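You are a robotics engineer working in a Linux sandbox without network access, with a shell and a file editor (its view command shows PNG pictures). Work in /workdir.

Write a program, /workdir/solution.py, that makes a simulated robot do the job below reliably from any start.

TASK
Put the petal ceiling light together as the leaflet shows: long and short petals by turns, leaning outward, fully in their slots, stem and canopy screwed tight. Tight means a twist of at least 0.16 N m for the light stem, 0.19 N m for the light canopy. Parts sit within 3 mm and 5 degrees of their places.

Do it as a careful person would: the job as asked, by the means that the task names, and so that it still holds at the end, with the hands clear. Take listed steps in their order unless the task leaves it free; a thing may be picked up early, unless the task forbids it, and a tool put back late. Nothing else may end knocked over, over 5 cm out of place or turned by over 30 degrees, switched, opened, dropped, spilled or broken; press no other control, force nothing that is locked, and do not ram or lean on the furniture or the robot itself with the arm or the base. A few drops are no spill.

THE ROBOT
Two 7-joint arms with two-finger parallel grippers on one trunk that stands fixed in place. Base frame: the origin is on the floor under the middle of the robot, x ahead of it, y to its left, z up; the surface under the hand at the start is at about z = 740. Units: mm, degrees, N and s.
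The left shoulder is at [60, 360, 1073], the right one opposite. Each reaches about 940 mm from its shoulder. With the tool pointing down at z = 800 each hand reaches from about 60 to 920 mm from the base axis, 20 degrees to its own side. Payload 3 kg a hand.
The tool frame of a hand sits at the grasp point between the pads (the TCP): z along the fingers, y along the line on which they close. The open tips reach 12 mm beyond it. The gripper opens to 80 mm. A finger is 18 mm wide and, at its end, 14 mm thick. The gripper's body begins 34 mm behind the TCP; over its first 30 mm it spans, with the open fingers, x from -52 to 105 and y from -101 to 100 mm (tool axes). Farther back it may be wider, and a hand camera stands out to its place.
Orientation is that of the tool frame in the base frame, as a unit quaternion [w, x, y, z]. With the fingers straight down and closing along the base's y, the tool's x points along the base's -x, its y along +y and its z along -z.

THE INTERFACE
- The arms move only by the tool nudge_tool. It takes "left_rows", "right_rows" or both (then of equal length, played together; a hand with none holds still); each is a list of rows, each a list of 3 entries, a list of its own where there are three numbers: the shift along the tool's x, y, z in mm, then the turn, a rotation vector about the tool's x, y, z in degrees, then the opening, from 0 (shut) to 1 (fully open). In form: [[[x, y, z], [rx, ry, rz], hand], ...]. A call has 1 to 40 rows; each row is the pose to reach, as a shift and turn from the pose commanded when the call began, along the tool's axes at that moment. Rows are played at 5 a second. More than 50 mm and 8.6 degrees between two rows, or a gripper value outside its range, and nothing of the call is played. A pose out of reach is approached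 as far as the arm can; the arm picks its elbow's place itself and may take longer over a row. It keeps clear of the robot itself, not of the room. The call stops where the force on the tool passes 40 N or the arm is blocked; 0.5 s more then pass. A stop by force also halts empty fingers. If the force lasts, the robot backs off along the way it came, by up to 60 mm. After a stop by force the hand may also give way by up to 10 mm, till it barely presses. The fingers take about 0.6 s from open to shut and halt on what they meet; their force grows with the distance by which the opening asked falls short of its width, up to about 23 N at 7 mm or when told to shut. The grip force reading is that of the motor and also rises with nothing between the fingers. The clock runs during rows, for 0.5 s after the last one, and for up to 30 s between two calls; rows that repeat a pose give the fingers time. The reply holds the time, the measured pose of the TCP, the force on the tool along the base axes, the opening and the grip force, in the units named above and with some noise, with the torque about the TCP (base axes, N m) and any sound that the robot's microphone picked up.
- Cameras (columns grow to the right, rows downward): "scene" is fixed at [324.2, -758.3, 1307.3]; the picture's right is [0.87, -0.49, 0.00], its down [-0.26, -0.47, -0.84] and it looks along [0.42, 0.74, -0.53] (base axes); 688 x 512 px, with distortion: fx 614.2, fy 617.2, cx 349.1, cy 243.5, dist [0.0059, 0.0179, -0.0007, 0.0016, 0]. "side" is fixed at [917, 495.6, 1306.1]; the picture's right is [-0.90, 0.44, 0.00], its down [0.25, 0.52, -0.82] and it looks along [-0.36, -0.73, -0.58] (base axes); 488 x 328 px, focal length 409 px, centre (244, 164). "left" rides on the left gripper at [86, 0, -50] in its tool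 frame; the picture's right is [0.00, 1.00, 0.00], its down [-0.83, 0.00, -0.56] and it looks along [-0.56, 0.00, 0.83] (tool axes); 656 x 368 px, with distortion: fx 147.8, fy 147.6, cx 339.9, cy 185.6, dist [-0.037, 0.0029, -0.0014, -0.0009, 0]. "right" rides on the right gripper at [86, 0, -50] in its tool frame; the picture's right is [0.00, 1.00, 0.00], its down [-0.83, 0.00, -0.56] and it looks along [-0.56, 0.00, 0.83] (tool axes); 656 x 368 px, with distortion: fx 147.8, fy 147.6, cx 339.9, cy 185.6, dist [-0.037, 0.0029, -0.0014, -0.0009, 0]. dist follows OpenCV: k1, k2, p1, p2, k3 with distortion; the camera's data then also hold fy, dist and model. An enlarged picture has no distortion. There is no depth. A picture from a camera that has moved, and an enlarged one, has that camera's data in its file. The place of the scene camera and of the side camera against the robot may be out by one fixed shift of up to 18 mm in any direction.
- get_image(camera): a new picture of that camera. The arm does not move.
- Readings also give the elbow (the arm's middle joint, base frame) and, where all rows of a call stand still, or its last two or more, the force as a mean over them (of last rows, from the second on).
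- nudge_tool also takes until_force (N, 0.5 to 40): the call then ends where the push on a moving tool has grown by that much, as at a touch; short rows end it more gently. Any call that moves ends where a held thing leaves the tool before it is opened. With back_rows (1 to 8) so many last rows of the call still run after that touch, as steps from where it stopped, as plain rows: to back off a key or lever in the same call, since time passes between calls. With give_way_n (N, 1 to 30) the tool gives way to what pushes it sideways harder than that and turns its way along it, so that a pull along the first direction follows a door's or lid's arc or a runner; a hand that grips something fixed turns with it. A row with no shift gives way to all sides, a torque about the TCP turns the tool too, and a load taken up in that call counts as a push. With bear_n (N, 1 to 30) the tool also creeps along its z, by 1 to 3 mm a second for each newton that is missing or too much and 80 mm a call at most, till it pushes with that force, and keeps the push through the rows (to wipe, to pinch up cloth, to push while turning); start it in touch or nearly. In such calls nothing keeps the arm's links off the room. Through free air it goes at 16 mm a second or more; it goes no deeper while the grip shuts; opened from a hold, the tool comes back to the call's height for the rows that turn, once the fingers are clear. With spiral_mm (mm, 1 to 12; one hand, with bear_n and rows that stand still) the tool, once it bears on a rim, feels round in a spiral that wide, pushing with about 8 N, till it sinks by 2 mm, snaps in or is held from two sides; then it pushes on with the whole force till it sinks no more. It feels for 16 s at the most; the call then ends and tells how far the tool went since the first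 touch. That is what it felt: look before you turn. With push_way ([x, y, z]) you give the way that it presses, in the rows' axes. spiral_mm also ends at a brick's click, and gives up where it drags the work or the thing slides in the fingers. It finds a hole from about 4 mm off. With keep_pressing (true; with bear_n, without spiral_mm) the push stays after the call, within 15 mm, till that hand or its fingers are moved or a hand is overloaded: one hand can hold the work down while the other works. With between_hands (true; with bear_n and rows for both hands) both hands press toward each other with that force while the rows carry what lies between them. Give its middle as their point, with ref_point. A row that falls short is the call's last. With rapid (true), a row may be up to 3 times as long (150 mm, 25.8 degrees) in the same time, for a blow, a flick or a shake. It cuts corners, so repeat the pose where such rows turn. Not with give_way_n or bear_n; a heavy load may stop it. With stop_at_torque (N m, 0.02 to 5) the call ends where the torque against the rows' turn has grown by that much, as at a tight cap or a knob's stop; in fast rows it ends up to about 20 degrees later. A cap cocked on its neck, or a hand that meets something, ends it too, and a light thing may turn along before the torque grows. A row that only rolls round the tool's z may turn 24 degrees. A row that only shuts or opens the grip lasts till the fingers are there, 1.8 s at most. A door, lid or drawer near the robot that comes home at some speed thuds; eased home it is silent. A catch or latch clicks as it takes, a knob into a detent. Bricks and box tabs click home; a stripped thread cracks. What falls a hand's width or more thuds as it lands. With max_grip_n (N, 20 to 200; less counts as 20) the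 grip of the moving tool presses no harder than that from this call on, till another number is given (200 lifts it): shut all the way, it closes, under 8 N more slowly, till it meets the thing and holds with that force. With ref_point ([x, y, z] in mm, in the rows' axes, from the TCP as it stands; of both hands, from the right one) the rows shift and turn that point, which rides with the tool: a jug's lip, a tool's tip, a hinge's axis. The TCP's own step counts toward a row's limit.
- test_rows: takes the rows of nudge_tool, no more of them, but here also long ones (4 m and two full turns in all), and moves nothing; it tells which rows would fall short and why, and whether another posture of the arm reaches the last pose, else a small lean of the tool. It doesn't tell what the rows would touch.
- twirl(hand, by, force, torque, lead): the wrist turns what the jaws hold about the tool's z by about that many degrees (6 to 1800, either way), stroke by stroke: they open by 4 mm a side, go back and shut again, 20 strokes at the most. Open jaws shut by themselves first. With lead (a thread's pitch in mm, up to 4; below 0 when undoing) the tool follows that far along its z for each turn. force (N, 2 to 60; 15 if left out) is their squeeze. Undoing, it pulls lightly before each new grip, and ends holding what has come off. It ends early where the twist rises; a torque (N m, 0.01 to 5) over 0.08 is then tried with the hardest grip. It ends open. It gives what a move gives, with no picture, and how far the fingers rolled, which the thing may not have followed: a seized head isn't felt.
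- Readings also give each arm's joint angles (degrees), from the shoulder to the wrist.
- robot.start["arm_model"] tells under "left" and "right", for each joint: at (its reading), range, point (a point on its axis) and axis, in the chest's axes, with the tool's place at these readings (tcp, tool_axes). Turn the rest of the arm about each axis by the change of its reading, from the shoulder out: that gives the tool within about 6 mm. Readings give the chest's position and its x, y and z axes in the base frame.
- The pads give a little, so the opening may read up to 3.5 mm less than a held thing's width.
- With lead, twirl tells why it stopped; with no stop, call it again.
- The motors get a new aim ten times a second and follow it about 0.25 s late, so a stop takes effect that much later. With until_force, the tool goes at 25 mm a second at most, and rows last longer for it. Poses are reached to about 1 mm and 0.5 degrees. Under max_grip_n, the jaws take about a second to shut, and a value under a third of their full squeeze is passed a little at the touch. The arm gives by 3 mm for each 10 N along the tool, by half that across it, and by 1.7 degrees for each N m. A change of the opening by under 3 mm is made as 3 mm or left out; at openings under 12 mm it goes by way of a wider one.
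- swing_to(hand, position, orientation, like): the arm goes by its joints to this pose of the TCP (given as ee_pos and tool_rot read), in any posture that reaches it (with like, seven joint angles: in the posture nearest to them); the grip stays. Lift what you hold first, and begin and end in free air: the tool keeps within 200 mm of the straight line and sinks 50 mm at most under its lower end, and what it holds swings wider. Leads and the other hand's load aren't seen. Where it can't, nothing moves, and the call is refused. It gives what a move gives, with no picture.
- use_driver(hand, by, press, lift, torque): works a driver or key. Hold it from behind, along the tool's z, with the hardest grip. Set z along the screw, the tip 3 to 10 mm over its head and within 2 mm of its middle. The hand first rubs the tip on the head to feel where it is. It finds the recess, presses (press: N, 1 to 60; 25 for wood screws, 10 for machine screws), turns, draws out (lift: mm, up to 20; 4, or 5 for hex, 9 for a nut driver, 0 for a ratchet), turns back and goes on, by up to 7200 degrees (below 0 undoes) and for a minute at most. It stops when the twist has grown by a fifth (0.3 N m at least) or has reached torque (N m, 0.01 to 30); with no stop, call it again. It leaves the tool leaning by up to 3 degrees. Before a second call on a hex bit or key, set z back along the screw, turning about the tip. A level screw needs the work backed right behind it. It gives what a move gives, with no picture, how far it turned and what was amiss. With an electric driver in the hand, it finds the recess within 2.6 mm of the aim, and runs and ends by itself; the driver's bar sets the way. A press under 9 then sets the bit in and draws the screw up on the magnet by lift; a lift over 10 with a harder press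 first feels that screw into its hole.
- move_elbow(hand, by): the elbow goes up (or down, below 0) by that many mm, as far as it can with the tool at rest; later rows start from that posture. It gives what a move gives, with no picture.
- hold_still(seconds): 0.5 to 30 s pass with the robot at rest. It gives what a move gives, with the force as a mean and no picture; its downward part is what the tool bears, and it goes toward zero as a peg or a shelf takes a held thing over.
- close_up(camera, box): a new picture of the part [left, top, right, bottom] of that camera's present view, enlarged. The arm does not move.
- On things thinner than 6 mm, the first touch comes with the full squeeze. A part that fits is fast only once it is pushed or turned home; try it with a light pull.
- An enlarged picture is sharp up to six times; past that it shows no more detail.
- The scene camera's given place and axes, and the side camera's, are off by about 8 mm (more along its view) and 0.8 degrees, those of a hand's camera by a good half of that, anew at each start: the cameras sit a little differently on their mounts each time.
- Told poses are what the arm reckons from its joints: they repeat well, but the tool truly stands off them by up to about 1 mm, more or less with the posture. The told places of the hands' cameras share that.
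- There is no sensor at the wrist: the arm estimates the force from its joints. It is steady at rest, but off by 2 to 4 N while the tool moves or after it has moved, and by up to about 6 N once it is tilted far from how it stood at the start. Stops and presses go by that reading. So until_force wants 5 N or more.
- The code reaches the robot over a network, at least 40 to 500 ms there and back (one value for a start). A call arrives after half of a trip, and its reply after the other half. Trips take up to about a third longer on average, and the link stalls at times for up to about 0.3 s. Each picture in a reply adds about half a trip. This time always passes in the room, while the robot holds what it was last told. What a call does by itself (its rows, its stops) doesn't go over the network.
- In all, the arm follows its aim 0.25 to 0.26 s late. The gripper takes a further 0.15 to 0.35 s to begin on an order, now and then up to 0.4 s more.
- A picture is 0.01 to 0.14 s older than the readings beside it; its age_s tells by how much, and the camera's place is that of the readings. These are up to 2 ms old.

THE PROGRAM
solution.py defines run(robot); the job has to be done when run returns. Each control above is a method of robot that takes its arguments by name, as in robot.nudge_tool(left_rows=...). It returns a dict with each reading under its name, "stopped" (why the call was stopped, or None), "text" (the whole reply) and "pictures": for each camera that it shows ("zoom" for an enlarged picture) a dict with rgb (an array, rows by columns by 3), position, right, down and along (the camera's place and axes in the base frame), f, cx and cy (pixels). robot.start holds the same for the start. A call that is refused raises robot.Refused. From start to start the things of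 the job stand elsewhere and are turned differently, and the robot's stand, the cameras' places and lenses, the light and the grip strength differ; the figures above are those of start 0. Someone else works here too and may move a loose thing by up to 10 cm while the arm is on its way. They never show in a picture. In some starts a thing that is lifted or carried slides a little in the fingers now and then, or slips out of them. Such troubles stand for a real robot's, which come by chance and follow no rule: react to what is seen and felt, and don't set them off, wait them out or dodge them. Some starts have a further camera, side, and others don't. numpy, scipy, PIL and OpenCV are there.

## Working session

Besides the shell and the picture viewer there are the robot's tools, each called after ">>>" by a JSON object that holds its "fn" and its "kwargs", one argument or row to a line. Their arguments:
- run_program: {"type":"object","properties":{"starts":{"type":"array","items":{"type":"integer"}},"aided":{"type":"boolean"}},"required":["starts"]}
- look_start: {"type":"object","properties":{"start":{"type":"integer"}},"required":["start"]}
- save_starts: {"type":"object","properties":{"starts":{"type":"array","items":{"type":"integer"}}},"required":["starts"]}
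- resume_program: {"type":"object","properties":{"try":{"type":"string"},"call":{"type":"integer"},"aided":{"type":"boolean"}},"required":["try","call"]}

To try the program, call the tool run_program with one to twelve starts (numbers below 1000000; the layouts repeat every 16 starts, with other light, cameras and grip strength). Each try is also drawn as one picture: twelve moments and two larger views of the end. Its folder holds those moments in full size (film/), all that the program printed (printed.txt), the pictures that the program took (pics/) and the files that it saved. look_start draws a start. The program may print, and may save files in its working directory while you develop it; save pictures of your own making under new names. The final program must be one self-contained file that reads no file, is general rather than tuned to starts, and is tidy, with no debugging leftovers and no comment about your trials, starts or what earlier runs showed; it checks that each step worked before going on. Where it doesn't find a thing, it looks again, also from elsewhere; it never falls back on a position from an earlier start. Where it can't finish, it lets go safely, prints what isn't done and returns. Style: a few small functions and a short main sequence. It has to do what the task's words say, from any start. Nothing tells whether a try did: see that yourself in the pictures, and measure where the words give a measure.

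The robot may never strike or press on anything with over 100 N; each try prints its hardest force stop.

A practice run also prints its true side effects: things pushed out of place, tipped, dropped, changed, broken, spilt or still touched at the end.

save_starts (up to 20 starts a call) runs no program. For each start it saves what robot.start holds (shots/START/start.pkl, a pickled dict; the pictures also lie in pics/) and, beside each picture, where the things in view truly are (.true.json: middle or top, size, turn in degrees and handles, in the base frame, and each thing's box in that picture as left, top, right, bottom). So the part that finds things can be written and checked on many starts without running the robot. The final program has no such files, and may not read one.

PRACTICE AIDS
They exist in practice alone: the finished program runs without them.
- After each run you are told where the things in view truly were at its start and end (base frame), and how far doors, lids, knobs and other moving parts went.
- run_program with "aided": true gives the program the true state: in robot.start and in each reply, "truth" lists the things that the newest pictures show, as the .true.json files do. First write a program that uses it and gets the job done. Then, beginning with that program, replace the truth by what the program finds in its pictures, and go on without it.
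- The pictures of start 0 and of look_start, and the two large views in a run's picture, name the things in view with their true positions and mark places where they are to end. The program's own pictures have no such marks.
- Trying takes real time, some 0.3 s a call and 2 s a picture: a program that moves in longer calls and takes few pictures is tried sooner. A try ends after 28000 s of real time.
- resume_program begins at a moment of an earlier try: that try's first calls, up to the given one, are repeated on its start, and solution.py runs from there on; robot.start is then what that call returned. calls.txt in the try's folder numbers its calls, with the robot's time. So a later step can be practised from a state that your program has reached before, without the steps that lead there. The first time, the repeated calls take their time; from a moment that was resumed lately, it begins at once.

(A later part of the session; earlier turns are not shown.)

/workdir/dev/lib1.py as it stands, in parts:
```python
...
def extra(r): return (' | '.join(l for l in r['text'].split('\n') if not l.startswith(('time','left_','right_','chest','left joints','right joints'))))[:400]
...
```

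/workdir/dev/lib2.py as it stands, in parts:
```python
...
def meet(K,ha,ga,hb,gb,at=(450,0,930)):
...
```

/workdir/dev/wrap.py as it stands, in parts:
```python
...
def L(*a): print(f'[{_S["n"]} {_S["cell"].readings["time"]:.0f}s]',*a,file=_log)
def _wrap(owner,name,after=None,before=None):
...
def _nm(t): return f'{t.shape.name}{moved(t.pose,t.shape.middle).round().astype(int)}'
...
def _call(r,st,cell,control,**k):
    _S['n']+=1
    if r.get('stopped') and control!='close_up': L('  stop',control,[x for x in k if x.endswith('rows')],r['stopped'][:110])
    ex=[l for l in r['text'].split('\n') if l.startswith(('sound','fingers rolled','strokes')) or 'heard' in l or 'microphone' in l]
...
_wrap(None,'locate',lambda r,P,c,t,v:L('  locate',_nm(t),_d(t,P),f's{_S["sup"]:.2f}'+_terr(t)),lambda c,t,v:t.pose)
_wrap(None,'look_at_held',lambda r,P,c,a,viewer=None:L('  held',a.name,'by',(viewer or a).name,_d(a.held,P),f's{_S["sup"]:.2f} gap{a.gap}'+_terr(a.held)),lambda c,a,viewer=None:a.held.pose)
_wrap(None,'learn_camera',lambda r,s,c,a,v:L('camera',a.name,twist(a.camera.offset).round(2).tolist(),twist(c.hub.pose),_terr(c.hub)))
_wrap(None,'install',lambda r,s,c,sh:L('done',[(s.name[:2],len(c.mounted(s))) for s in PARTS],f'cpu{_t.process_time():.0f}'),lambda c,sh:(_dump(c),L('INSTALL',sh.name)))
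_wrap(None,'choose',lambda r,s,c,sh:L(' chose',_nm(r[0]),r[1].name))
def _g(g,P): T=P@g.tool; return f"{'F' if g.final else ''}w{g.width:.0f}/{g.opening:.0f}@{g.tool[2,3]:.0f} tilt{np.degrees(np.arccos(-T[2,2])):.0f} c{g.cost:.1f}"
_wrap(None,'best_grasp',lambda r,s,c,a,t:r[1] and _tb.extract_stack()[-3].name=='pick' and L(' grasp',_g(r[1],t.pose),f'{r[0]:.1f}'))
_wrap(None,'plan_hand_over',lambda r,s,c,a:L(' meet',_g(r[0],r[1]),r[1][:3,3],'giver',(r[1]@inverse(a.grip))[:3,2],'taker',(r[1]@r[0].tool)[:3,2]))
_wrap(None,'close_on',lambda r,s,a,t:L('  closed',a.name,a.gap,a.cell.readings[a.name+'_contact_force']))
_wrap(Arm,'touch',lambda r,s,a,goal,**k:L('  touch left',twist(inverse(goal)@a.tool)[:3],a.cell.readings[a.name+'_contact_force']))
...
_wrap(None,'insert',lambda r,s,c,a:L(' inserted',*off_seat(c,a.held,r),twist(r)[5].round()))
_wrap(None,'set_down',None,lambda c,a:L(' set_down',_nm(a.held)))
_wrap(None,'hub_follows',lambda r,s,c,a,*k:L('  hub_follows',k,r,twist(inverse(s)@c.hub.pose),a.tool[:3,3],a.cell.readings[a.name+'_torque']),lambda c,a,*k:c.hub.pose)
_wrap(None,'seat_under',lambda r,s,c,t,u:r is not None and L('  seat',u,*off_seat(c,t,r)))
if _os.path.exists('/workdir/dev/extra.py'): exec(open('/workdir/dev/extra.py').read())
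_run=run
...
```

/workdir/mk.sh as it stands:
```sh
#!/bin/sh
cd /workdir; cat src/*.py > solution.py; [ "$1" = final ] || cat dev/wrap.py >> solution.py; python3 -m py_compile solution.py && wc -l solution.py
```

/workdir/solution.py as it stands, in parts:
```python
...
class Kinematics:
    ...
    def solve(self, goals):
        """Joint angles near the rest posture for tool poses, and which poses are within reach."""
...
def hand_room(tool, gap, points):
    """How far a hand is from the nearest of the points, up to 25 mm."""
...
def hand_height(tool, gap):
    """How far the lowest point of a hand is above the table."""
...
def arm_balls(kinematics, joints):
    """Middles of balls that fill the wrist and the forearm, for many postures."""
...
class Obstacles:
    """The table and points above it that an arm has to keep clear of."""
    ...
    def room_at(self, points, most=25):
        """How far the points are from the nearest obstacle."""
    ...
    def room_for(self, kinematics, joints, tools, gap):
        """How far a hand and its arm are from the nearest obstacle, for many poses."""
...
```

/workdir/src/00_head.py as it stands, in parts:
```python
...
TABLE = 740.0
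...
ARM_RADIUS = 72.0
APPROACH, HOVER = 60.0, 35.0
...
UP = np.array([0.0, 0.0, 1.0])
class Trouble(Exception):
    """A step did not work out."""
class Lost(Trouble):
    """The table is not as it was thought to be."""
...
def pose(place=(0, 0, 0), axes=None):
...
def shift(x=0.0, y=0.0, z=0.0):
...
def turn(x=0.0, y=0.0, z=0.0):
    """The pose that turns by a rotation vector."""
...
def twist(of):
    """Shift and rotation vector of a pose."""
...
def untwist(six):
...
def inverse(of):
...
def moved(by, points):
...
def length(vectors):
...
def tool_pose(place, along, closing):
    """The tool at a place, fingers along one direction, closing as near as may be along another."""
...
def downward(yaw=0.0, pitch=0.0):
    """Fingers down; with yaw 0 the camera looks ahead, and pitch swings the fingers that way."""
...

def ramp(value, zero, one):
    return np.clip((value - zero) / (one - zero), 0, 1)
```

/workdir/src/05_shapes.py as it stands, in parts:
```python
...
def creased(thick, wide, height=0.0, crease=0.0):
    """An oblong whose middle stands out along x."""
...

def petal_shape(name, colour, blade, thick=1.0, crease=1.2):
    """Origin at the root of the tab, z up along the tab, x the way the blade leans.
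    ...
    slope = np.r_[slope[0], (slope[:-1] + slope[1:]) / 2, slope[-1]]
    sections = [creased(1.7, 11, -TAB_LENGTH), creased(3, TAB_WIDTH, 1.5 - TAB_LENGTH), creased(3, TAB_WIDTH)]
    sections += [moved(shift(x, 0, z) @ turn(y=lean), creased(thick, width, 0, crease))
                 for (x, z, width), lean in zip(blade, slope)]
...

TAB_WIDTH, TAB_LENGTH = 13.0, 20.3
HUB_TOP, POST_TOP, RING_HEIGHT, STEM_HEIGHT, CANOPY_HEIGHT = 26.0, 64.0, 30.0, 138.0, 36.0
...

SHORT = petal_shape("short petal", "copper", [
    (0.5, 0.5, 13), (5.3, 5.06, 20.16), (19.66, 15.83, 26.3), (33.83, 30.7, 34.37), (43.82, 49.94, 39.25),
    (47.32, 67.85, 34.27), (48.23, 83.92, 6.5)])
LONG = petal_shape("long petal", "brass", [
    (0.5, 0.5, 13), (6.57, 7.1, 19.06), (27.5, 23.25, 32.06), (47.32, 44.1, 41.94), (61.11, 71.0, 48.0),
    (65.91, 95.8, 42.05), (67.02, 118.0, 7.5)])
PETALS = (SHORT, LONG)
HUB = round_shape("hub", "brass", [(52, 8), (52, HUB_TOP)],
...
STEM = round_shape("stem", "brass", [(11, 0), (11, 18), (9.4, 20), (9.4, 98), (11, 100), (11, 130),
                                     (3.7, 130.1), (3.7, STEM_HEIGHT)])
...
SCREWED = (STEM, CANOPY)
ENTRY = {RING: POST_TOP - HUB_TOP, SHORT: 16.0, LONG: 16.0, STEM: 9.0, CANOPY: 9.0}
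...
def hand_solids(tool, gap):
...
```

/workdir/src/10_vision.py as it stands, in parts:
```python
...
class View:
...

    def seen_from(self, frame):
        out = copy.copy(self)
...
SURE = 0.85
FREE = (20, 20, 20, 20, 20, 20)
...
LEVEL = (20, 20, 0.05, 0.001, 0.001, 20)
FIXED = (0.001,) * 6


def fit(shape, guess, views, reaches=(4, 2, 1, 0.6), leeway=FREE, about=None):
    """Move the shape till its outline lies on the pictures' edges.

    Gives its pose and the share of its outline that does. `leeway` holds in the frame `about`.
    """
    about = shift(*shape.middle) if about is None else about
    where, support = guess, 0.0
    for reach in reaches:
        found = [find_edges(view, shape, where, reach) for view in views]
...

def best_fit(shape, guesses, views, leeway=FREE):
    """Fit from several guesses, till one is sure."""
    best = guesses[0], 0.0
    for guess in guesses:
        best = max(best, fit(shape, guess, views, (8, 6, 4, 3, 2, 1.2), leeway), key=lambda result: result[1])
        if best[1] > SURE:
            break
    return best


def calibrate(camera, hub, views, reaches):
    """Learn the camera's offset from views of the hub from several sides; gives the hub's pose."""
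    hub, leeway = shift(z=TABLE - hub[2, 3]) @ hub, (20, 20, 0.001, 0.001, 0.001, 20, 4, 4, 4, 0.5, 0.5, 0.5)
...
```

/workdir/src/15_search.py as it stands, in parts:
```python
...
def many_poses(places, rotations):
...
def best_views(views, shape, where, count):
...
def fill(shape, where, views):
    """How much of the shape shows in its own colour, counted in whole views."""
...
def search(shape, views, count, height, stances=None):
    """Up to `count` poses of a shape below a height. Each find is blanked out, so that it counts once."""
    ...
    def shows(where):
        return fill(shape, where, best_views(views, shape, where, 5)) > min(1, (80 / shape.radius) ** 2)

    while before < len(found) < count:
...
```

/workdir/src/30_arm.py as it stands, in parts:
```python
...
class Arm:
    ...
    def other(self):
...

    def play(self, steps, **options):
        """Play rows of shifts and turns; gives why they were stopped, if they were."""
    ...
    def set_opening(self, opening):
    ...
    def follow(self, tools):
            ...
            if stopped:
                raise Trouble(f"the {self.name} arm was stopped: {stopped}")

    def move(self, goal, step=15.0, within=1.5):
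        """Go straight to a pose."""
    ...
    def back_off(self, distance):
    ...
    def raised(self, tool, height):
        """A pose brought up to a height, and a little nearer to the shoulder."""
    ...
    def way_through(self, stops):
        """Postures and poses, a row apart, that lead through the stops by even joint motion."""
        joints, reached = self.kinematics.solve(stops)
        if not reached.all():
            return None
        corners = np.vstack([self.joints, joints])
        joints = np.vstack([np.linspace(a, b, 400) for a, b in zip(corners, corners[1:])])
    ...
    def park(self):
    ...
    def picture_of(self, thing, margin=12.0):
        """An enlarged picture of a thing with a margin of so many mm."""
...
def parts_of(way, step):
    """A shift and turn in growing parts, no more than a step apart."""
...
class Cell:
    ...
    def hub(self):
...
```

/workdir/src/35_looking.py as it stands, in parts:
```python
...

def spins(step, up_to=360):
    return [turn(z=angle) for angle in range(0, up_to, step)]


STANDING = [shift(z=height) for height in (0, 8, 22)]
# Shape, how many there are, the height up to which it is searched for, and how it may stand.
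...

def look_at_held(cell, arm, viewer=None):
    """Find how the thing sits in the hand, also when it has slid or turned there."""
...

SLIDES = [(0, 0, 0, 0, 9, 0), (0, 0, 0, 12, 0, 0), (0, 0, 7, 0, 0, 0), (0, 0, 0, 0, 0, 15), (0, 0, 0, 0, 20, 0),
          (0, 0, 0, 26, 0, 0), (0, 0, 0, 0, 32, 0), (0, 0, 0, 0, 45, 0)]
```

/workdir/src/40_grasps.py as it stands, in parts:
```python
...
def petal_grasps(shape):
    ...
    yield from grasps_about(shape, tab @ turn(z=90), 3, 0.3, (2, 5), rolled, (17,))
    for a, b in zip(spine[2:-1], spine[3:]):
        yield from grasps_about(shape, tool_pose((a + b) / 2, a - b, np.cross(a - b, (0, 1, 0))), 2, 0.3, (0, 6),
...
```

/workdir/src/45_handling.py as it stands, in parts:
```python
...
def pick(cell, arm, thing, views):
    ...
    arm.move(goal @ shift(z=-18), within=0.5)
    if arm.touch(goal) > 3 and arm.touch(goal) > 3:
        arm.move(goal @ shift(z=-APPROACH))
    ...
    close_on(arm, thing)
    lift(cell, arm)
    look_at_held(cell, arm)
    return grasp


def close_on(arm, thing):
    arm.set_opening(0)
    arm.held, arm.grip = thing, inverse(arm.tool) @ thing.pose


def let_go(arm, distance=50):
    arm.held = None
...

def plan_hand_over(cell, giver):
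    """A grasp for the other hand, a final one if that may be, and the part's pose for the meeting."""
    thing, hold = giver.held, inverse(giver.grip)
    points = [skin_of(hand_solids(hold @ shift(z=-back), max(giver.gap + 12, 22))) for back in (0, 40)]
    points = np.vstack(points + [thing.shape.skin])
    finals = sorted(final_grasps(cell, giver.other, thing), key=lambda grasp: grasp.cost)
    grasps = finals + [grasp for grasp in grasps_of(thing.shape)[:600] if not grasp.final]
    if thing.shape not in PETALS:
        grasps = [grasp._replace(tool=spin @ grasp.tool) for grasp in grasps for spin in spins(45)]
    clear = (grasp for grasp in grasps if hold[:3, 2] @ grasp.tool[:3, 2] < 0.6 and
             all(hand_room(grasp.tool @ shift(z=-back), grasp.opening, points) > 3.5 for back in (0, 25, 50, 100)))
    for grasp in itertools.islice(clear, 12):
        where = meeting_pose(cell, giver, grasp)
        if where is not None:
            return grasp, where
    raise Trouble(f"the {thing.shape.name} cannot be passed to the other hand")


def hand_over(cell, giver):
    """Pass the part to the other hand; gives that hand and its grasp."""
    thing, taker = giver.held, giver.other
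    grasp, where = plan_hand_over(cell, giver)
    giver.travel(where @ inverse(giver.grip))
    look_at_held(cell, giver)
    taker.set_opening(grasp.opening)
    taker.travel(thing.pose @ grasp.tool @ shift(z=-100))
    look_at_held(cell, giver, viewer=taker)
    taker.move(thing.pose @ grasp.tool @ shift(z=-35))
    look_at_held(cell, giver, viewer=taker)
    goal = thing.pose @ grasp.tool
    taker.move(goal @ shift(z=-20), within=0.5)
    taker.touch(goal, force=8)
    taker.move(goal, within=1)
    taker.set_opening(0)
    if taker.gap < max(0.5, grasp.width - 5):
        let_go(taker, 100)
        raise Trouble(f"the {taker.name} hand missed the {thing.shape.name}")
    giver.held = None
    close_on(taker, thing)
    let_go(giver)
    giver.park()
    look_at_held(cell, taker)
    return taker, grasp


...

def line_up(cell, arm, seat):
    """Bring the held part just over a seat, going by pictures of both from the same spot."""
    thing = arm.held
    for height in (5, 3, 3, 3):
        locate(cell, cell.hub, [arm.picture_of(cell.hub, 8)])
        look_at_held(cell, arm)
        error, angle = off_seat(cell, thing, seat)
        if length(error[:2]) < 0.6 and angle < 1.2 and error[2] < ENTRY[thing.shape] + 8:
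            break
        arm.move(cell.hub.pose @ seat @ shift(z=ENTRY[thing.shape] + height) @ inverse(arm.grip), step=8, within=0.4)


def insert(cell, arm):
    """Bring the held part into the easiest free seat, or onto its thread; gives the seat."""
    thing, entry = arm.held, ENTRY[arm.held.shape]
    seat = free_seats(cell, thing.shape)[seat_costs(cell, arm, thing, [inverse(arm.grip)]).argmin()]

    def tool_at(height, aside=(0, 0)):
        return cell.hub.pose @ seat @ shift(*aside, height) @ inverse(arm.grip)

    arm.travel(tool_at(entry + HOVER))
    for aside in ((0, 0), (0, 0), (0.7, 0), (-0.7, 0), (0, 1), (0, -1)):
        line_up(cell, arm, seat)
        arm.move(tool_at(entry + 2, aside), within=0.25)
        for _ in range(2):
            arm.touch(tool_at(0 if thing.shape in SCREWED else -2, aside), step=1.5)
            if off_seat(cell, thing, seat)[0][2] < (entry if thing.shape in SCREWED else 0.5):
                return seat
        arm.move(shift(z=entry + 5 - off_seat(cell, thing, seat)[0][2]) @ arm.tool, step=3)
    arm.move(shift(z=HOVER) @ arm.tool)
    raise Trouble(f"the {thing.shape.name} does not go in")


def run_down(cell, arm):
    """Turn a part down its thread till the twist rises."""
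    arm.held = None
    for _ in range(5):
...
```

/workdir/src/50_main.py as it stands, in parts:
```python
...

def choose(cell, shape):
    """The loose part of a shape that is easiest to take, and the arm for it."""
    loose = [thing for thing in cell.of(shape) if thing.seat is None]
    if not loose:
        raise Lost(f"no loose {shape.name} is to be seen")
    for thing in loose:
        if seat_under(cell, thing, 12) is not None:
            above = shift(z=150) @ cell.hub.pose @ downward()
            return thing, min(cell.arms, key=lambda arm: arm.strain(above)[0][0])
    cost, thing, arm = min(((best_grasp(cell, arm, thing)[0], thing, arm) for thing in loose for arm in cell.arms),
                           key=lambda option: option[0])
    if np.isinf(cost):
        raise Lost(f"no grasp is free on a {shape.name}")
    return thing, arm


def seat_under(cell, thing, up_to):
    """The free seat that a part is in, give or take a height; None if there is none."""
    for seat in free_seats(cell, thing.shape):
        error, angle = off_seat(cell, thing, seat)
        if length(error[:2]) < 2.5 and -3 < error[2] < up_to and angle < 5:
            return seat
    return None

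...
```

View /workdir/v/a.png

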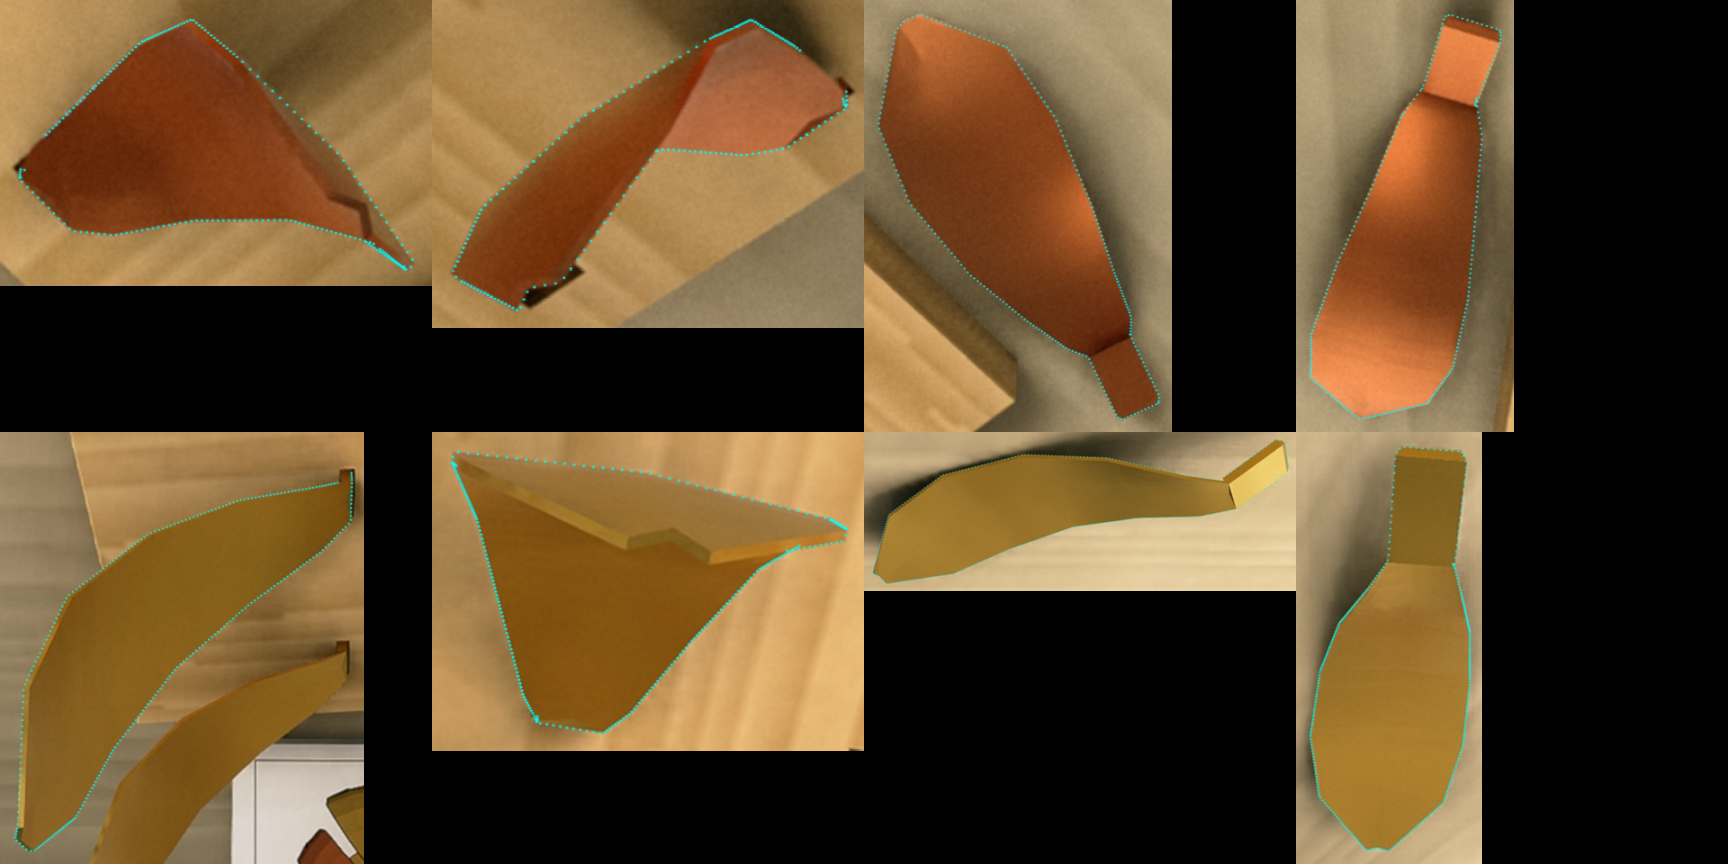

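```bash
cd /workdir; cp -r src src_v1; cat > /tmp/ed.py <<'E'
import re
def sub(f,a,b,cnt=1):
    f='/workdir/'+f; s=open(f).read(); assert a in s,(f,a[:60]); open(f,'w').write(s.replace(a,b) if cnt==0 else s.replace(a,b,cnt))
def fn(f,name,new):
    """replace def name (top-level or method) by new text"""
    f='/workdir/'+f; s=open(f).read(); m=re.search(r'^( *)def '+name+r'\(',s,re.M); assert m,(f,name); ind=m.group(1)
    e=re.search(r'\n\n+(?= {0,%d}[^ \n])'%len(ind),s[m.start():]); end=m.start()+e.start() if e else len(s.rstrip('\n'))
    if not new.strip(): 
        s=s[:m.start()]+s[end:].lstrip('\n')
    else: s=s[:m.start()]+new.strip('\n')+s[end:]
    open(f,'w').write(s)
E
cp /tmp/ed.py dev/ed.py; cd dev; python3 - <<'E'
from ed import *
f='src/05_shapes.py'
sub(f,'blade, thick=1.0, crease=1.2):','blade):'); sub(f,'creased(thick, width, 0, crease))','creased(1.3, width, 0, 1.55))')
sub(f,'creased(3, TAB_WIDTH, 1.5 - TAB_LENGTH), creased(3, TAB_WIDTH)]','creased(3.2, TAB_WIDTH, 1.5 - TAB_LENGTH), creased(3.2, TAB_WIDTH)]')
sub(f,'13.0, 20.3','12.9, 20.0')
s=open('/workdir/'+f).read(); a=s.index('SHORT = petal'); b=s.index('PETALS = (')
open('/workdir/'+f,'w').write(s[:a]+'''SHORT = petal_shape("short petal", "copper", [
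    (0.6, 0.4, 13.8), (5.66, 4.46, 19.87), (20.1, 15.3, 26.17), (34.41, 30.4, 34.26), (44.46, 49.8, 39.13),
    (48.05, 67.65, 34.24), (48.87, 83.43, 6.4)])
LONG = petal_shape("long petal", "brass", [
    (1.0, 0.8, 13.8), (7.89, 7.9, 19.78), (28.07, 23.06, 31.96), (47.94, 44.01, 41.9), (61.93, 71.09, 47.94),
    (66.87, 96.03, 41.97), (67.85, 118.04, 7.95)])
'''+s[b:])

f='src/10_vision.py'
fn(f,'seen_from','')
sub(f,'FIXED = (0.001,) * 6\n','FIXED = (0.001,) * 6\nONE_EYED = (20, 20, 0.4, 1, 1, 20)\n')
sub(f,'''leeway=FREE, about=None):''','''leeway=FREE):''')
sub(f,'''`leeway` holds in the frame `about`.
    """
    about = shift(*shape.middle) if about is None else about
    where, support = guess, 0.0
''','''`leeway` holds along the shape's axes;
    if ONE_EYED, along the line of sight, as a single picture tells little about distance.
    """
    about, where, support = shift(*shape.middle), guess, 0.0
    if leeway is ONE_EYED:
        eye = inverse(guess) @ views[0].pose
        about = tool_pose(shape.middle, shape.middle - eye[:3, 3], eye[:3, 0])
''')
fn(f,'best_fit','''
def best_fit(shape, guesses, views, leeway=FREE):
    """Fit from several guesses, till one is sure; a later one has to be clearly better."""
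    best = guesses[0], 0.0
    for guess in guesses:
        where, support = fit(shape, guess, views, (8, 6, 4, 3, 2, 1.2), leeway)
        if support > best[1] + 0.03:
            best = where, support
        if best[1] > SURE:
            break
    return best
''')
f='src/15_search.py'
sub(f,'''        return fill(shape, where, best_views(views, shape, where, 5)) > min(1, (80 / shape.radius) ** 2)
''','''        return (moved(where, shape.vertices)[:, 2].min() > TABLE - 9 and
                fill(shape, where, best_views(views, shape, where, 5)) > min(1, (80 / shape.radius) ** 2))
''')

f='src/30_arm.py'
sub(f,'''raise Trouble(f"the {self.name} arm was stopped''','''raise Lost(f"the {self.name} arm was stopped''')
fn(f,'touch','''
    def touch(self, goal, force=6.0, step=1.5):
        """Go slowly towards a pose till something is met twice in one place; gives the way that is left."""
        for _ in range(4):
            before = self.tool
            stopped = self.play(parts_of(twist(inverse(before) @ goal), step), until_force=force)
            if not stopped or length(self.tool[:3, 3] - before[:3, 3]) < 1:
                break
        return length(self.tool[:3, 3] - goal[:3, 3])
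''')
fn(f,'travel','''
    def room(self, obstacles, tools, joints=None):
        """How far the arm and what it holds are from the nearest obstacle, for many poses."""
        joints, reached = self.kinematics.solve(tools) if joints is None else (joints, True)
        room = obstacles.room_for(self.kinematics, joints, tools, self.gap)
        if self.held:
            room = np.minimum(room, obstacles.room_at(moved(tools @ self.grip, self.held.shape.probe)))
        return np.where(reached, room, -np.inf)

    def way_out(self, obstacles, tool):
        """The pose with the most room that can be reached from a tight spot by a straight shift."""
        ways = np.array([UP] + [moved(spin @ turn(y=lean), UP) for lean in (30, 60, 85) for spin in spins(30)])
        spans = np.array([0, 8, 16, 28, 42, 60, 80, 105, 130])
        tools = np.array([[shift(*span * way) @ tool for span in spans] for way in ways])
        rooms = np.array([self.room(obstacles, line) for line in tools])
        worst = np.minimum(np.minimum.accumulate(rooms, axis=1), min(rooms[0, 0], 8))
        worth = rooms + 20 * worst + np.outer(0.04 * ways[:, 2] - 0.02, spans)
        return tools.reshape(-1, 4, 4)[worth.argmax()]

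    def travel(self, goal):
        """Go to a pose by a clear way: over the things, and first out of tight spots, if need be."""
        obstacles, first, last = self.cell.obstacles(self, but=self.held), [self.tool], [goal]
        for widening, wanted in ((0.15, 16), (0.1, 16), (0.03, 10), (0, 4)):
            for height in (0, 860, 930, 1000, 1070, 1140):
                over = [self.raised(end, height) for end in (first[-1], last[0]) if end[2, 3] < height]
                joints, tools = self.way_through(first[1:] + over + last)
                if len(tools):
                    room = self.room(obstacles, tools, joints)
                    near = np.min([room[k] + widening * length(tools[:, :3, 3] - tools[k, :3, 3]) for k in (0, -1)], 0)
                    if (room >= np.minimum(near, wanted) - 1.5).all() and room[-1] > 2:
                        self.follow(tools[1:])
                        return self.move(goal, within=3)
            first, last = first + [self.way_out(obstacles, first[-1])], [self.way_out(obstacles, last[0])] + last
        raise Lost(f"the {self.name} arm has no clear way")
''')
sub(f,'''        if not reached.all():
            return None
''','''        if not reached.all():
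            return [], []
''')

f='src/35_looking.py'
sub(f,'''def spins(step, up_to=360):
    return [turn(z=angle) for angle in range(0, up_to, step)]


''','')
sub('src/00_head.py','def ramp(','''def spins(step, up_to=360):
    return [turn(z=angle) for angle in range(0, up_to, step)]


def ramp(''')
s=open('/workdir/'+f).read(); a=s.index('def look_at_held')
open('/workdir/'+f,'w').write(s[:a]+'''SLIDES = [(0, 0, 0, 0, 9, 0), (0, 0, 0, 12, 0, 0), (0, 0, 7, 0, 0, 0), (0, 0, 0, 0, 0, 15), (0, 0, 0, 0, 20, 0),
          (0, 0, 0, 26, 0, 0), (0, 0, 0, 0, 32, 0), (0, 0, 0, 0, 45, 0)]


def look_at_held(cell, arm, views=None):
    """Find how the thing sits in the hand, also when it has slid or turned there; tells whether it was seen."""
    thing = arm.held
    if arm.gap < 0.6:
        raise Lost(f"the {thing.shape.name} is not in the {arm.name} hand")
    slides = [np.eye(4)] + [untwist(sign * np.array(slide)) for slide in SLIDES for sign in (1, -1)]
    changes = [inverse(arm.grip) @ slide @ arm.grip for slide in slides]
    for margin in (30,) if views else (10, 45):
        looks = views or [arm.picture_of(thing, margin)]
        where, support = cell.refit(thing, looks, changes, FREE if len(looks) > 1 else ONE_EYED)
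        if support > (0.7 if margin == 10 else 0.55):
            arm.hold(where)
            return True
    return False
''')
sub('src/30_arm.py','''    def play(self''','''    def hold(self, where):
        """Note that the held thing is at this pose now."""
        self.held.pose, self.grip = where, inverse(self.tool) @ where

    def play(self''')

f='src/40_grasps.py'
sub(f,'zip(spine[2:-1], spine[3:])','zip(spine[2:-1], spine[3:])')
fn(f,'best_grasp','''
def beside(shape, hold, gap, grasps):
    """Those of the grasps that a hand can come in for while the other holds the part and then draws back."""
    fingers = [(finger, where @ shift(z=-back)) for finger, where in hand_solids(hold, gap + 14) for back in (0, 40)]
    points = np.vstack([moved(where, part.probe) for part, where in fingers] + [shape.skin])
    points = points[length(points - shape.middle) < 300]
    return (grasp for grasp in grasps if hold[:3, 2] @ grasp.tool[:3, 2] < 0.6 and
            all(hand_room(grasp.tool @ shift(z=-back), grasp.opening, points) > 4.5 for back in (0, 25, 50, 100)))


def best_grasp(cell, arm, thing):
    """The cheapest grasp, with its cost, by which an arm can take a thing from where it is."""
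    onward = final_grasps(cell, arm.other, thing)
    grasps = [grasp._replace(cost=grasp.cost + 4) for grasp in grasps_of(thing.shape) if not grasp.final]
    grasps += final_grasps(cell, arm, thing)
    if thing.shape not in PETALS:
        grasps = [grasp._replace(tool=spin @ grasp.tool) for spin in spins(10) for grasp in grasps]
    tools = thing.pose @ np.array([grasp.tool for grasp in grasps])
    costs = np.array([grasp.cost for grasp in grasps]) + 5 * (1 + tools[:, 2, 2]) + doubts(thing, tools)
    order = [k for k in np.argsort(costs) if tools[k, 2, 2] < -0.35 and hand_height(tools[k], grasps[k].opening) > 0.8]
    obstacles, best = cell.obstacles(arm), (np.inf, None)
    points = obstacles.near(moved(thing.pose, thing.shape.middle), 380)
    for batch in (order[first:first + 150] for first in range(0, len(order), 150)):
        if costs[batch[0]] > best[0]:
            break
        strain, joints = arm.strain(tools[batch])
        strain = np.maximum(strain, arm.strain(tools[batch] @ shift(z=-APPROACH))[0])
        strain[obstacles.room_at(arm_balls(arm.kinematics, joints), ARM_RADIUS + 5) < ARM_RADIUS] = np.inf
        for k, cost in zip(batch, costs[batch] + strain):
            grasp, room = grasps[k], 25
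            for back, spare in ((0, 0), (APPROACH / 4, 0), (APPROACH / 2, 0), (APPROACH, 3)):
                if cost + 2 * ramp(room, 5, 1) < best[0] and room > 1:
                    room = min(room, hand_room(tools[k] @ shift(z=-back), grasp.opening, points) - spare)
            cost += 2 * ramp(room, 5, 1)
            if cost < best[0] and room > 1:
                if thing.shape in PETALS and not grasp.final:
                    cost += 3 * (not any(beside(thing.shape, grasp.tool, grasp.width, onward)))
                best = min(best, (cost, grasp), key=lambda option: option[0])
    return best
''')

f='src/45_handling.py'
sub(f,'''    if arm.touch(goal) > 3 and arm.touch(goal) > 3:''','''    if arm.touch(goal, step=2) > 3:''')
sub(f,'''    lift(cell, arm)
    look_at_held(cell, arm)
''','''    standing = thing.pose[2, 2] > 0.9
    arm.move(shift(z=24 if standing else 6) @ arm.tool, step=3)
    arm.move(arm.way_out(cell.obstacles(arm, but=thing), arm.tool), step=8)
    look_at_held(cell, arm)
''')
fn(f,'lift','')
fn(f,'close_on','''
def close_on(arm, thing):
    arm.set_opening(0)
    arm.held = thing
    arm.hold(thing.pose)
''')
fn(f,'plan_hand_over','''
def plan_hand_over(cell, giver):
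    """A grasp for the other hand, final or else one that leads on to a final one, and where to meet."""
    thing, hold = giver.held, inverse(giver.grip)
    direct, onward = (sorted(final_grasps(cell, arm, thing), key=lambda grasp: grasp.cost) for arm in (giver.other, giver))
    grasps = direct + [grasp for grasp in grasps_of(thing.shape)[:900] if not grasp.final]
    if thing.shape not in PETALS:
        grasps = [grasp._replace(tool=spin @ grasp.tool) for grasp in grasps for spin in spins(45)]
    useful = (grasp for grasp in beside(thing.shape, hold, giver.gap, grasps)
              if grasp.final or not onward or any(beside(thing.shape, grasp.tool, grasp.width, onward)))
    for grasp in itertools.islice(useful, 12):
        where = meeting_pose(cell, giver, grasp)
        if where is not None:
            return grasp, where
    raise Trouble(f"the {thing.shape.name} cannot be passed to the other hand")
''')
fn(f,'hand_over','''
def hand_over(cell, giver):
    """Pass the part to the other hand; gives that hand and its grasp."""
    thing, taker, views = giver.held, giver.other, []
    grasp, where = plan_hand_over(cell, giver)
    giver.travel(where @ inverse(giver.grip))
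    look_at_held(cell, giver)
    taker.set_opening(grasp.opening)
    for aside, back in ((35, 115), (-35, 115), (0, 45), (0, 22)):
        (taker.move if back < 30 else taker.travel)(thing.pose @ grasp.tool @ shift(0, aside, -back))
        views.append(taker.picture_of(thing, back / 3))
        if len(views) > 1 and not look_at_held(cell, giver, views[-3:]):
            raise Trouble(f"the {thing.shape.name} is not seen in the {giver.name} hand")
    goal = thing.pose @ grasp.tool
    taker.move(goal @ shift(z=-18), within=0.5)
    taker.touch(goal, force=8, step=3)
    taker.set_opening(0)
    if taker.gap < max(0.6, grasp.width - 5):
        let_go(taker, 100)
        raise Trouble(f"the {taker.name} hand missed the {thing.shape.name}")
    close_on(taker, thing)
    let_go(giver)
    giver.park()
    look_at_held(cell, taker)
    return taker, grasp
''')
fn(f,'set_down','''
def stances(arm):
    """Ways to rest the held thing on the table: upright if it is round, else as low as the hand allows."""
    shape = arm.held.shape
    turns = np.concatenate([[np.eye(4), pose(axes=arm.held.pose[:3, :3])],
                            many_poses(np.zeros((4000, 3)), Rotation.random(4000, random_state=0))])
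    middles, lowest = moved(turns, shape.middle[None])[:, 0], moved(turns, shape.vertices)[..., 2].min(1)
    turns[:, :3, 3] = -np.c_[middles[:, :2], lowest]
    heights = middles[:, 2] - lowest
    heights[0] *= shape in PETALS
    tools = shift(z=TABLE) @ turns @ inverse(arm.grip)
    return [turns[k] for k in np.argsort(heights) if tools[k, 2, 2] < -0.5 and hand_height(tools[k], arm.gap + 12) > 0.5]


def set_down(cell, arm):
    """Put what is held on a free spot of the table, away from the hub."""
    thing, obstacles = arm.held, cell.obstacles(arm, but=arm.held)
    spots = np.array(list(itertools.product(range(400, 741, 20), range(-500, 401, 20), [TABLE])))
    free = Obstacles(obstacles.points[obstacles.points[:, 2] < 1000] * (1, 1, 0)).tree.query(spots * (1, 1, 0))[0]
    costs = 4 * ramp(free, 130, 30) + length(spots - (540, 150 * arm.side, TABLE)) / 200
    costs += 4 * ramp(length(spots - cell.hub.pose[:3, 3]), 290, 200)
    for stance in stances(arm)[:4]:
        tools = np.array([shift(*spot) @ spin @ stance @ inverse(arm.grip)
                          for spot in spots[np.argsort(costs)[:30]] for spin in spins(30)])
        strain, joints = arm.strain(tools)
        room = arm.room(obstacles, shift(z=10) @ tools, joints)
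        strain += np.where(room > 9, np.repeat(np.sort(costs)[:30], 12), np.inf) + length(joints - arm.joints) / 300
        if np.isfinite(strain.min()):
            goal = tools[strain.argmin()]
            arm.travel(shift(z=50) @ goal)
            arm.move(shift(z=10) @ goal, within=0.5)
            arm.touch(shift(z=-6) @ goal, force=5, step=1)
            return let_go(arm, APPROACH)
    raise Trouble(f"there is no place for the {thing.shape.name}")


def plan_drag(cell, arm, thing):
    """Where to press on a lying petal and which way to slide it, with the room that it gains by that."""
    obstacles, skin = cell.obstacles(arm, but=thing), moved(thing.pose, thing.shape.probe)
    ways = np.array([moved(spin, (span, 0, 0)) for spin in spins(15) for span in (25, 45, 70, 100)])
    parts = np.linspace(0, 1, 9)[:, None]
    free = obstacles.tree.query(skin + (ways[:, None] * parts)[:, :, None], distance_upper_bound=60)[0].min(2, initial=60)
    gain = np.where((free >= np.minimum(free[:, :1] - 1, 6)).all(1), free[:, -1] - free[:, 0] - length(ways) / 12, -np.inf)
    spine = moved(thing.pose, np.c_[thing.shape.spine[:, 0], np.zeros(8), thing.shape.spine[:, 1]])
    spots = spine[3:7][np.argsort(-spine[3:7, 2])]
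    tools = np.array([shift(*spot) @ downward(yaw, pitch) @ shift(z=-13) for pitch in (0, -15, 15, -30)
                      for spot in spots[:3] for yaw in range(0, 360, 15)])
    costs = arm.strain(tools)[0] + np.arange(len(tools)) // 24 * 0.5
    for back in (0, APPROACH / 2, APPROACH):
        costs[arm.room(obstacles, tools @ shift(z=-back)) < 2.5] = np.inf
    for way, worth in zip(ways[np.argsort(-gain)[:12]], np.sort(gain)[::-1]):
        for tool in tools[np.argsort(costs)[:min(20, np.isfinite(costs).sum())]]:
            if worth > 0 and arm.room(obstacles, np.array([shift(*step) @ tool for step in way * parts])).min() > 2:
                return worth, tool, way
    return 0, None, None


def drag(cell, arm, thing):
    """Slide a petal that cannot be gripped where it lies, with the shut fingers pressed on its back."""
    arm.set_opening(0)
    _, tool, way = plan_drag(cell, arm, thing)
    if tool is None:
        raise Lost(f"the {thing.shape.name} cannot be got at")
    arm.travel(tool @ shift(z=-APPROACH))
    arm.move(tool @ shift(z=-15), within=0.5)
    arm.touch(shift(z=-20) @ tool, force=5, step=1)
    start = arm.tool
    arm.play(parts_of(np.r_[way @ start[:3, :3], 0, 0, 0], 3), bear_n=6)
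    thing.pose = shift(*(arm.tool - start)[:2, 3]) @ thing.pose
    arm.back_off(APPROACH)
    arm.set_opening(30)
''')
fn(f,'line_up','''
def line_up(cell, arm, seat):
    """Bring the held part just over a seat, going by pictures of both from the same spot."""
    thing = arm.held
    for height in (6, 4, 4, 4):
        locate(cell, cell.hub, [arm.picture_of(cell.hub, 8)])
        if not look_at_held(cell, arm):
            raise Trouble(f"the {thing.shape.name} is not seen in the {arm.name} hand")
        error, angle = off_seat(cell, thing, seat)
        if length(error[:2]) < 1.5 and angle < 1.5 and error[2] < ENTRY[thing.shape] + 9:
            break
        arm.move(cell.hub.pose @ seat @ shift(z=ENTRY[thing.shape] + height) @ inverse(arm.grip), step=8, within=0.4)
''')
fn(f,'insert','''
def insert(cell, arm):
    """Bring the held part into the easiest free seat, or onto its thread; gives the seat."""
    thing, entry = arm.held, ENTRY[arm.held.shape]
    seat = free_seats(cell, thing.shape)[seat_costs(cell, arm, thing, [inverse(arm.grip)]).argmin()]

    def tool_at(height, aside=(0, 0)):
        return cell.hub.pose @ seat @ shift(*aside, height) @ inverse(arm.grip)

    arm.travel(tool_at(entry + HOVER))
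    for aside in ((0, 0), (0, 0), (0, 0), (0.7, 0), (-0.7, 0), (0, 1), (0, -1)):
        line_up(cell, arm, seat)
        arm.move(tool_at(entry + 3, aside), within=0.25)
        arm.touch(tool_at(-6, aside))
        height = off_seat(cell, thing, seat)[0][2]
        if height < (entry + 3 if thing.shape in SCREWED else entry / 2):
            return seat
        # It stands on the rim, which tells how far from the camera it really is.
        sight = (cell.hub.pose @ seat)[:3, 3] - (arm.tool @ arm.mount)[:3, 3]
        arm.hold(shift(*sight / sight[2] * np.clip(entry - height, -5, 5)) @ thing.pose)
        arm.move(shift(z=5) @ arm.tool, step=3)
    arm.move(shift(z=HOVER) @ arm.tool)
    raise Trouble(f"the {thing.shape.name} does not go in")
''')
f='src/50_main.py'
fn(f,'choose','''
def choose(cell, shape):
    """What to do next for a shape: the step, the arm and the part.

    Parts near the hub go first, as the petals on it will hang over them.
    """
    loose = [thing for thing in cell.of(shape) if thing.seat is None]
    if not loose:
        raise Lost(f"no loose {shape.name} is to be seen")
    for thing in loose:
        if seat_under(cell, thing, 12) is not None:
            above = shift(z=150) @ cell.hub.pose @ downward()
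            return mount, min(cell.arms, key=lambda arm: arm.strain(above)[0][0]), thing
    step = mount
    if shape in PETALS and not any(final_grasps(cell, arm, thing) for arm in cell.arms for thing in loose):
        step, loose = move_aside, [thing for thing in cell.of(STEM) if thing.seat is None] or loose
    options = list(itertools.product(cell.arms, loose))
    costs = [best_grasp(cell, arm, thing)[0] + min(length(thing.pose[:2, 3] - cell.hub.pose[:2, 3]), 220) / 12
             for arm, thing in options]
    if np.isinf(min(costs)) and loose[0].shape in PETALS:
        step, costs = drag_clear, [-plan_drag(cell, arm, thing)[0] for arm, thing in options]
    return step, *options[np.argmin(costs)]
''')
fn(f,'install','''
def mount(cell, arm, thing):
    """Get a part into its seat, or at least a step nearer to that."""
    screwed, views = thing.shape in SCREWED, examine(cell, arm, thing)
    if seat_under(cell, thing, 12 if screwed else 1.5) is None:
        arm = bring(cell, arm, thing, views)
        if arm is None:
            return
        if screwed:
            run_down(cell, arm)
        let_go(arm)
        examine(cell, arm, thing)
    elif screwed:
        grip_on_axis(cell, arm, thing)
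        run_down(cell, arm)
        let_go(arm)
        examine(cell, arm, thing)
    seat = seat_under(cell, thing, 1.5)
    if seat is not None and (not screwed or tighten(cell, arm, thing)):
        thing.seat = seat


def move_aside(cell, arm, thing):
    pick(cell, arm, thing, examine(cell, arm, thing))
    set_down(cell, arm)
    examine(cell, arm, thing)


def drag_clear(cell, arm, thing):
    examine(cell, arm, thing)
    if best_grasp(cell, arm, thing)[1] is None:
        drag(cell, arm, thing)
        examine(cell, arm, thing)


def install(cell, shape):
    step, arm, thing = choose(cell, shape)
    arm.other.park()
    step(cell, arm, thing)
''')
f='dev/wrap.py'
sub(f,'''lambda r,P,c,a,viewer=None:L('  held',a.name,'by',(viewer or a).name,''','''lambda r,P,c,a,v=None:L('  held',a.name,len(v or []),r,''')
sub(f,'''lambda c,a,viewer=None:a.held.pose''','''lambda c,a,v=None:a.held.pose''')
sub(f,'''L(' chose',_nm(r[0]),r[1].name)''','''L(' chose',r[0].__name__,_nm(r[2]),r[1].name)''')
sub(f,'''if _os.path.exists('/workdir/dev/extra.py')''','''_wrap(None,'plan_drag',lambda r,s,c,a,t:L(' plan_drag',a.name,_nm(t),round(r[0]),r[2],r[1] is not None and r[1][:3,2:].T))
if _os.path.exists('/workdir/dev/extra.py')''')
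sub(f,'''if r.get('stopped') and control!='close_up':''','''if r.get('stopped') and control!='close_up' and 'as much as was asked' not in r['stopped']:''')
E
cd ..; ./mk.sh; python3 -m pyflakes solution.py 2>/dev/null | head
```

```text
1785 solution.py
```

>>> {"fn": "resume_program", "kwargs": {
  "try": "014_start2",
  "call": 76,
  "aided": true
}}

```text
start 2: the program ran to its end; ended at 2610 s after 1254 calls; force stops 0; side effects: none; picture: runs/017_start2/film.png
truly, at the start (base frame, mm): ceiling light hub middle [590.0, -123.0, 772.0], turned 21.0 degrees; long brass petal middle [460.0, -277.0, 756.0], turned 115.0 degrees; long brass petal middle [599.0, -461.0, 748.0], turned -135.0 degrees; long brass petal middle [706.0, -303.0, 746.0], turned -172.0 degrees; long brass petal middle [775.0, -396.0, 813.0], turned -85.0 degrees; long brass petal middle [837.0, -390.0, 813.0], turned -85.0 degrees; short copper petal middle [779.0, 24.0, 797.0], turned 85.0 degrees; short copper petal middle [690.0, -103.0, 746.0], turned -67.0 degrees; short copper petal middle [656.0, 35.0, 797.0], turned 85.0 degrees; short copper petal middle [594.0, 40.0, 797.0], turned 85.0 degrees; short copper petal middle [478.0, 72.0, 746.0], turned -106.0 degrees; opal light ring middle [833.0, -111.0, 763.0], turned 92.0 degrees; light stem middle [836.0, -191.0, 817.0], turned 92.0 degrees; light canopy middle [840.0, -258.0, 766.0], turned -156.0 degrees; miniature lamp middle [685.0, 175.0, 757.0], turned -94.0 degrees; copper petal block middle [656.0, 37.0, 751.0], turned 85.0 degrees
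truly, at the end (base frame, mm): ceiling light hub middle [590.0, -123.0, 772.0], turned 21.0 degrees; long brass petal middle [460.0, -277.0, 756.0], turned 115.0 degrees; long brass petal middle [599.0, -461.0, 748.0], turned -135.0 degrees; long brass petal middle [706.0, -303.0, 746.0], turned -172.0 degrees; long brass petal middle [775.0, -396.0, 813.0], turned -85.0 degrees; long brass petal middle [837.0, -390.0, 813.0], turned -85.0 degrees; short copper petal middle [652.0, -100.0, 801.0], turned 21.0 degrees; short copper petal middle [554.0, -178.0, 801.0], turned -123.0 degrees; short copper petal middle [526.0, -105.0, 801.0], turned 165.0 degrees; short copper petal middle [587.0, -57.0, 801.0], turned 93.0 degrees; short copper petal middle [679.0, -79.0, 757.0], turned 28.0 degrees; opal light ring middle [589.0, -123.0, 781.0], turned -56.0 degrees; light stem middle [836.0, -191.0, 817.0], turned 92.0 degrees; light canopy middle [840.0, -258.0, 766.0], turned -156.0 degrees
Not done: short petal, long petal, stem, canopy - the short petal cannot be got at
calls 1330 t2610 cpu554 [1, 4, 0, 0, 0] ['288:the short petal is not where it was', '476:the short petal does not go in', '490:the short petal is not where it was', '639:the short petal is not where it was', '858:the short petal does not go in', '871:the short petal is not where it was', '986:the short petal cannot be got at', '1036:the short petal cannot be got at']
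```

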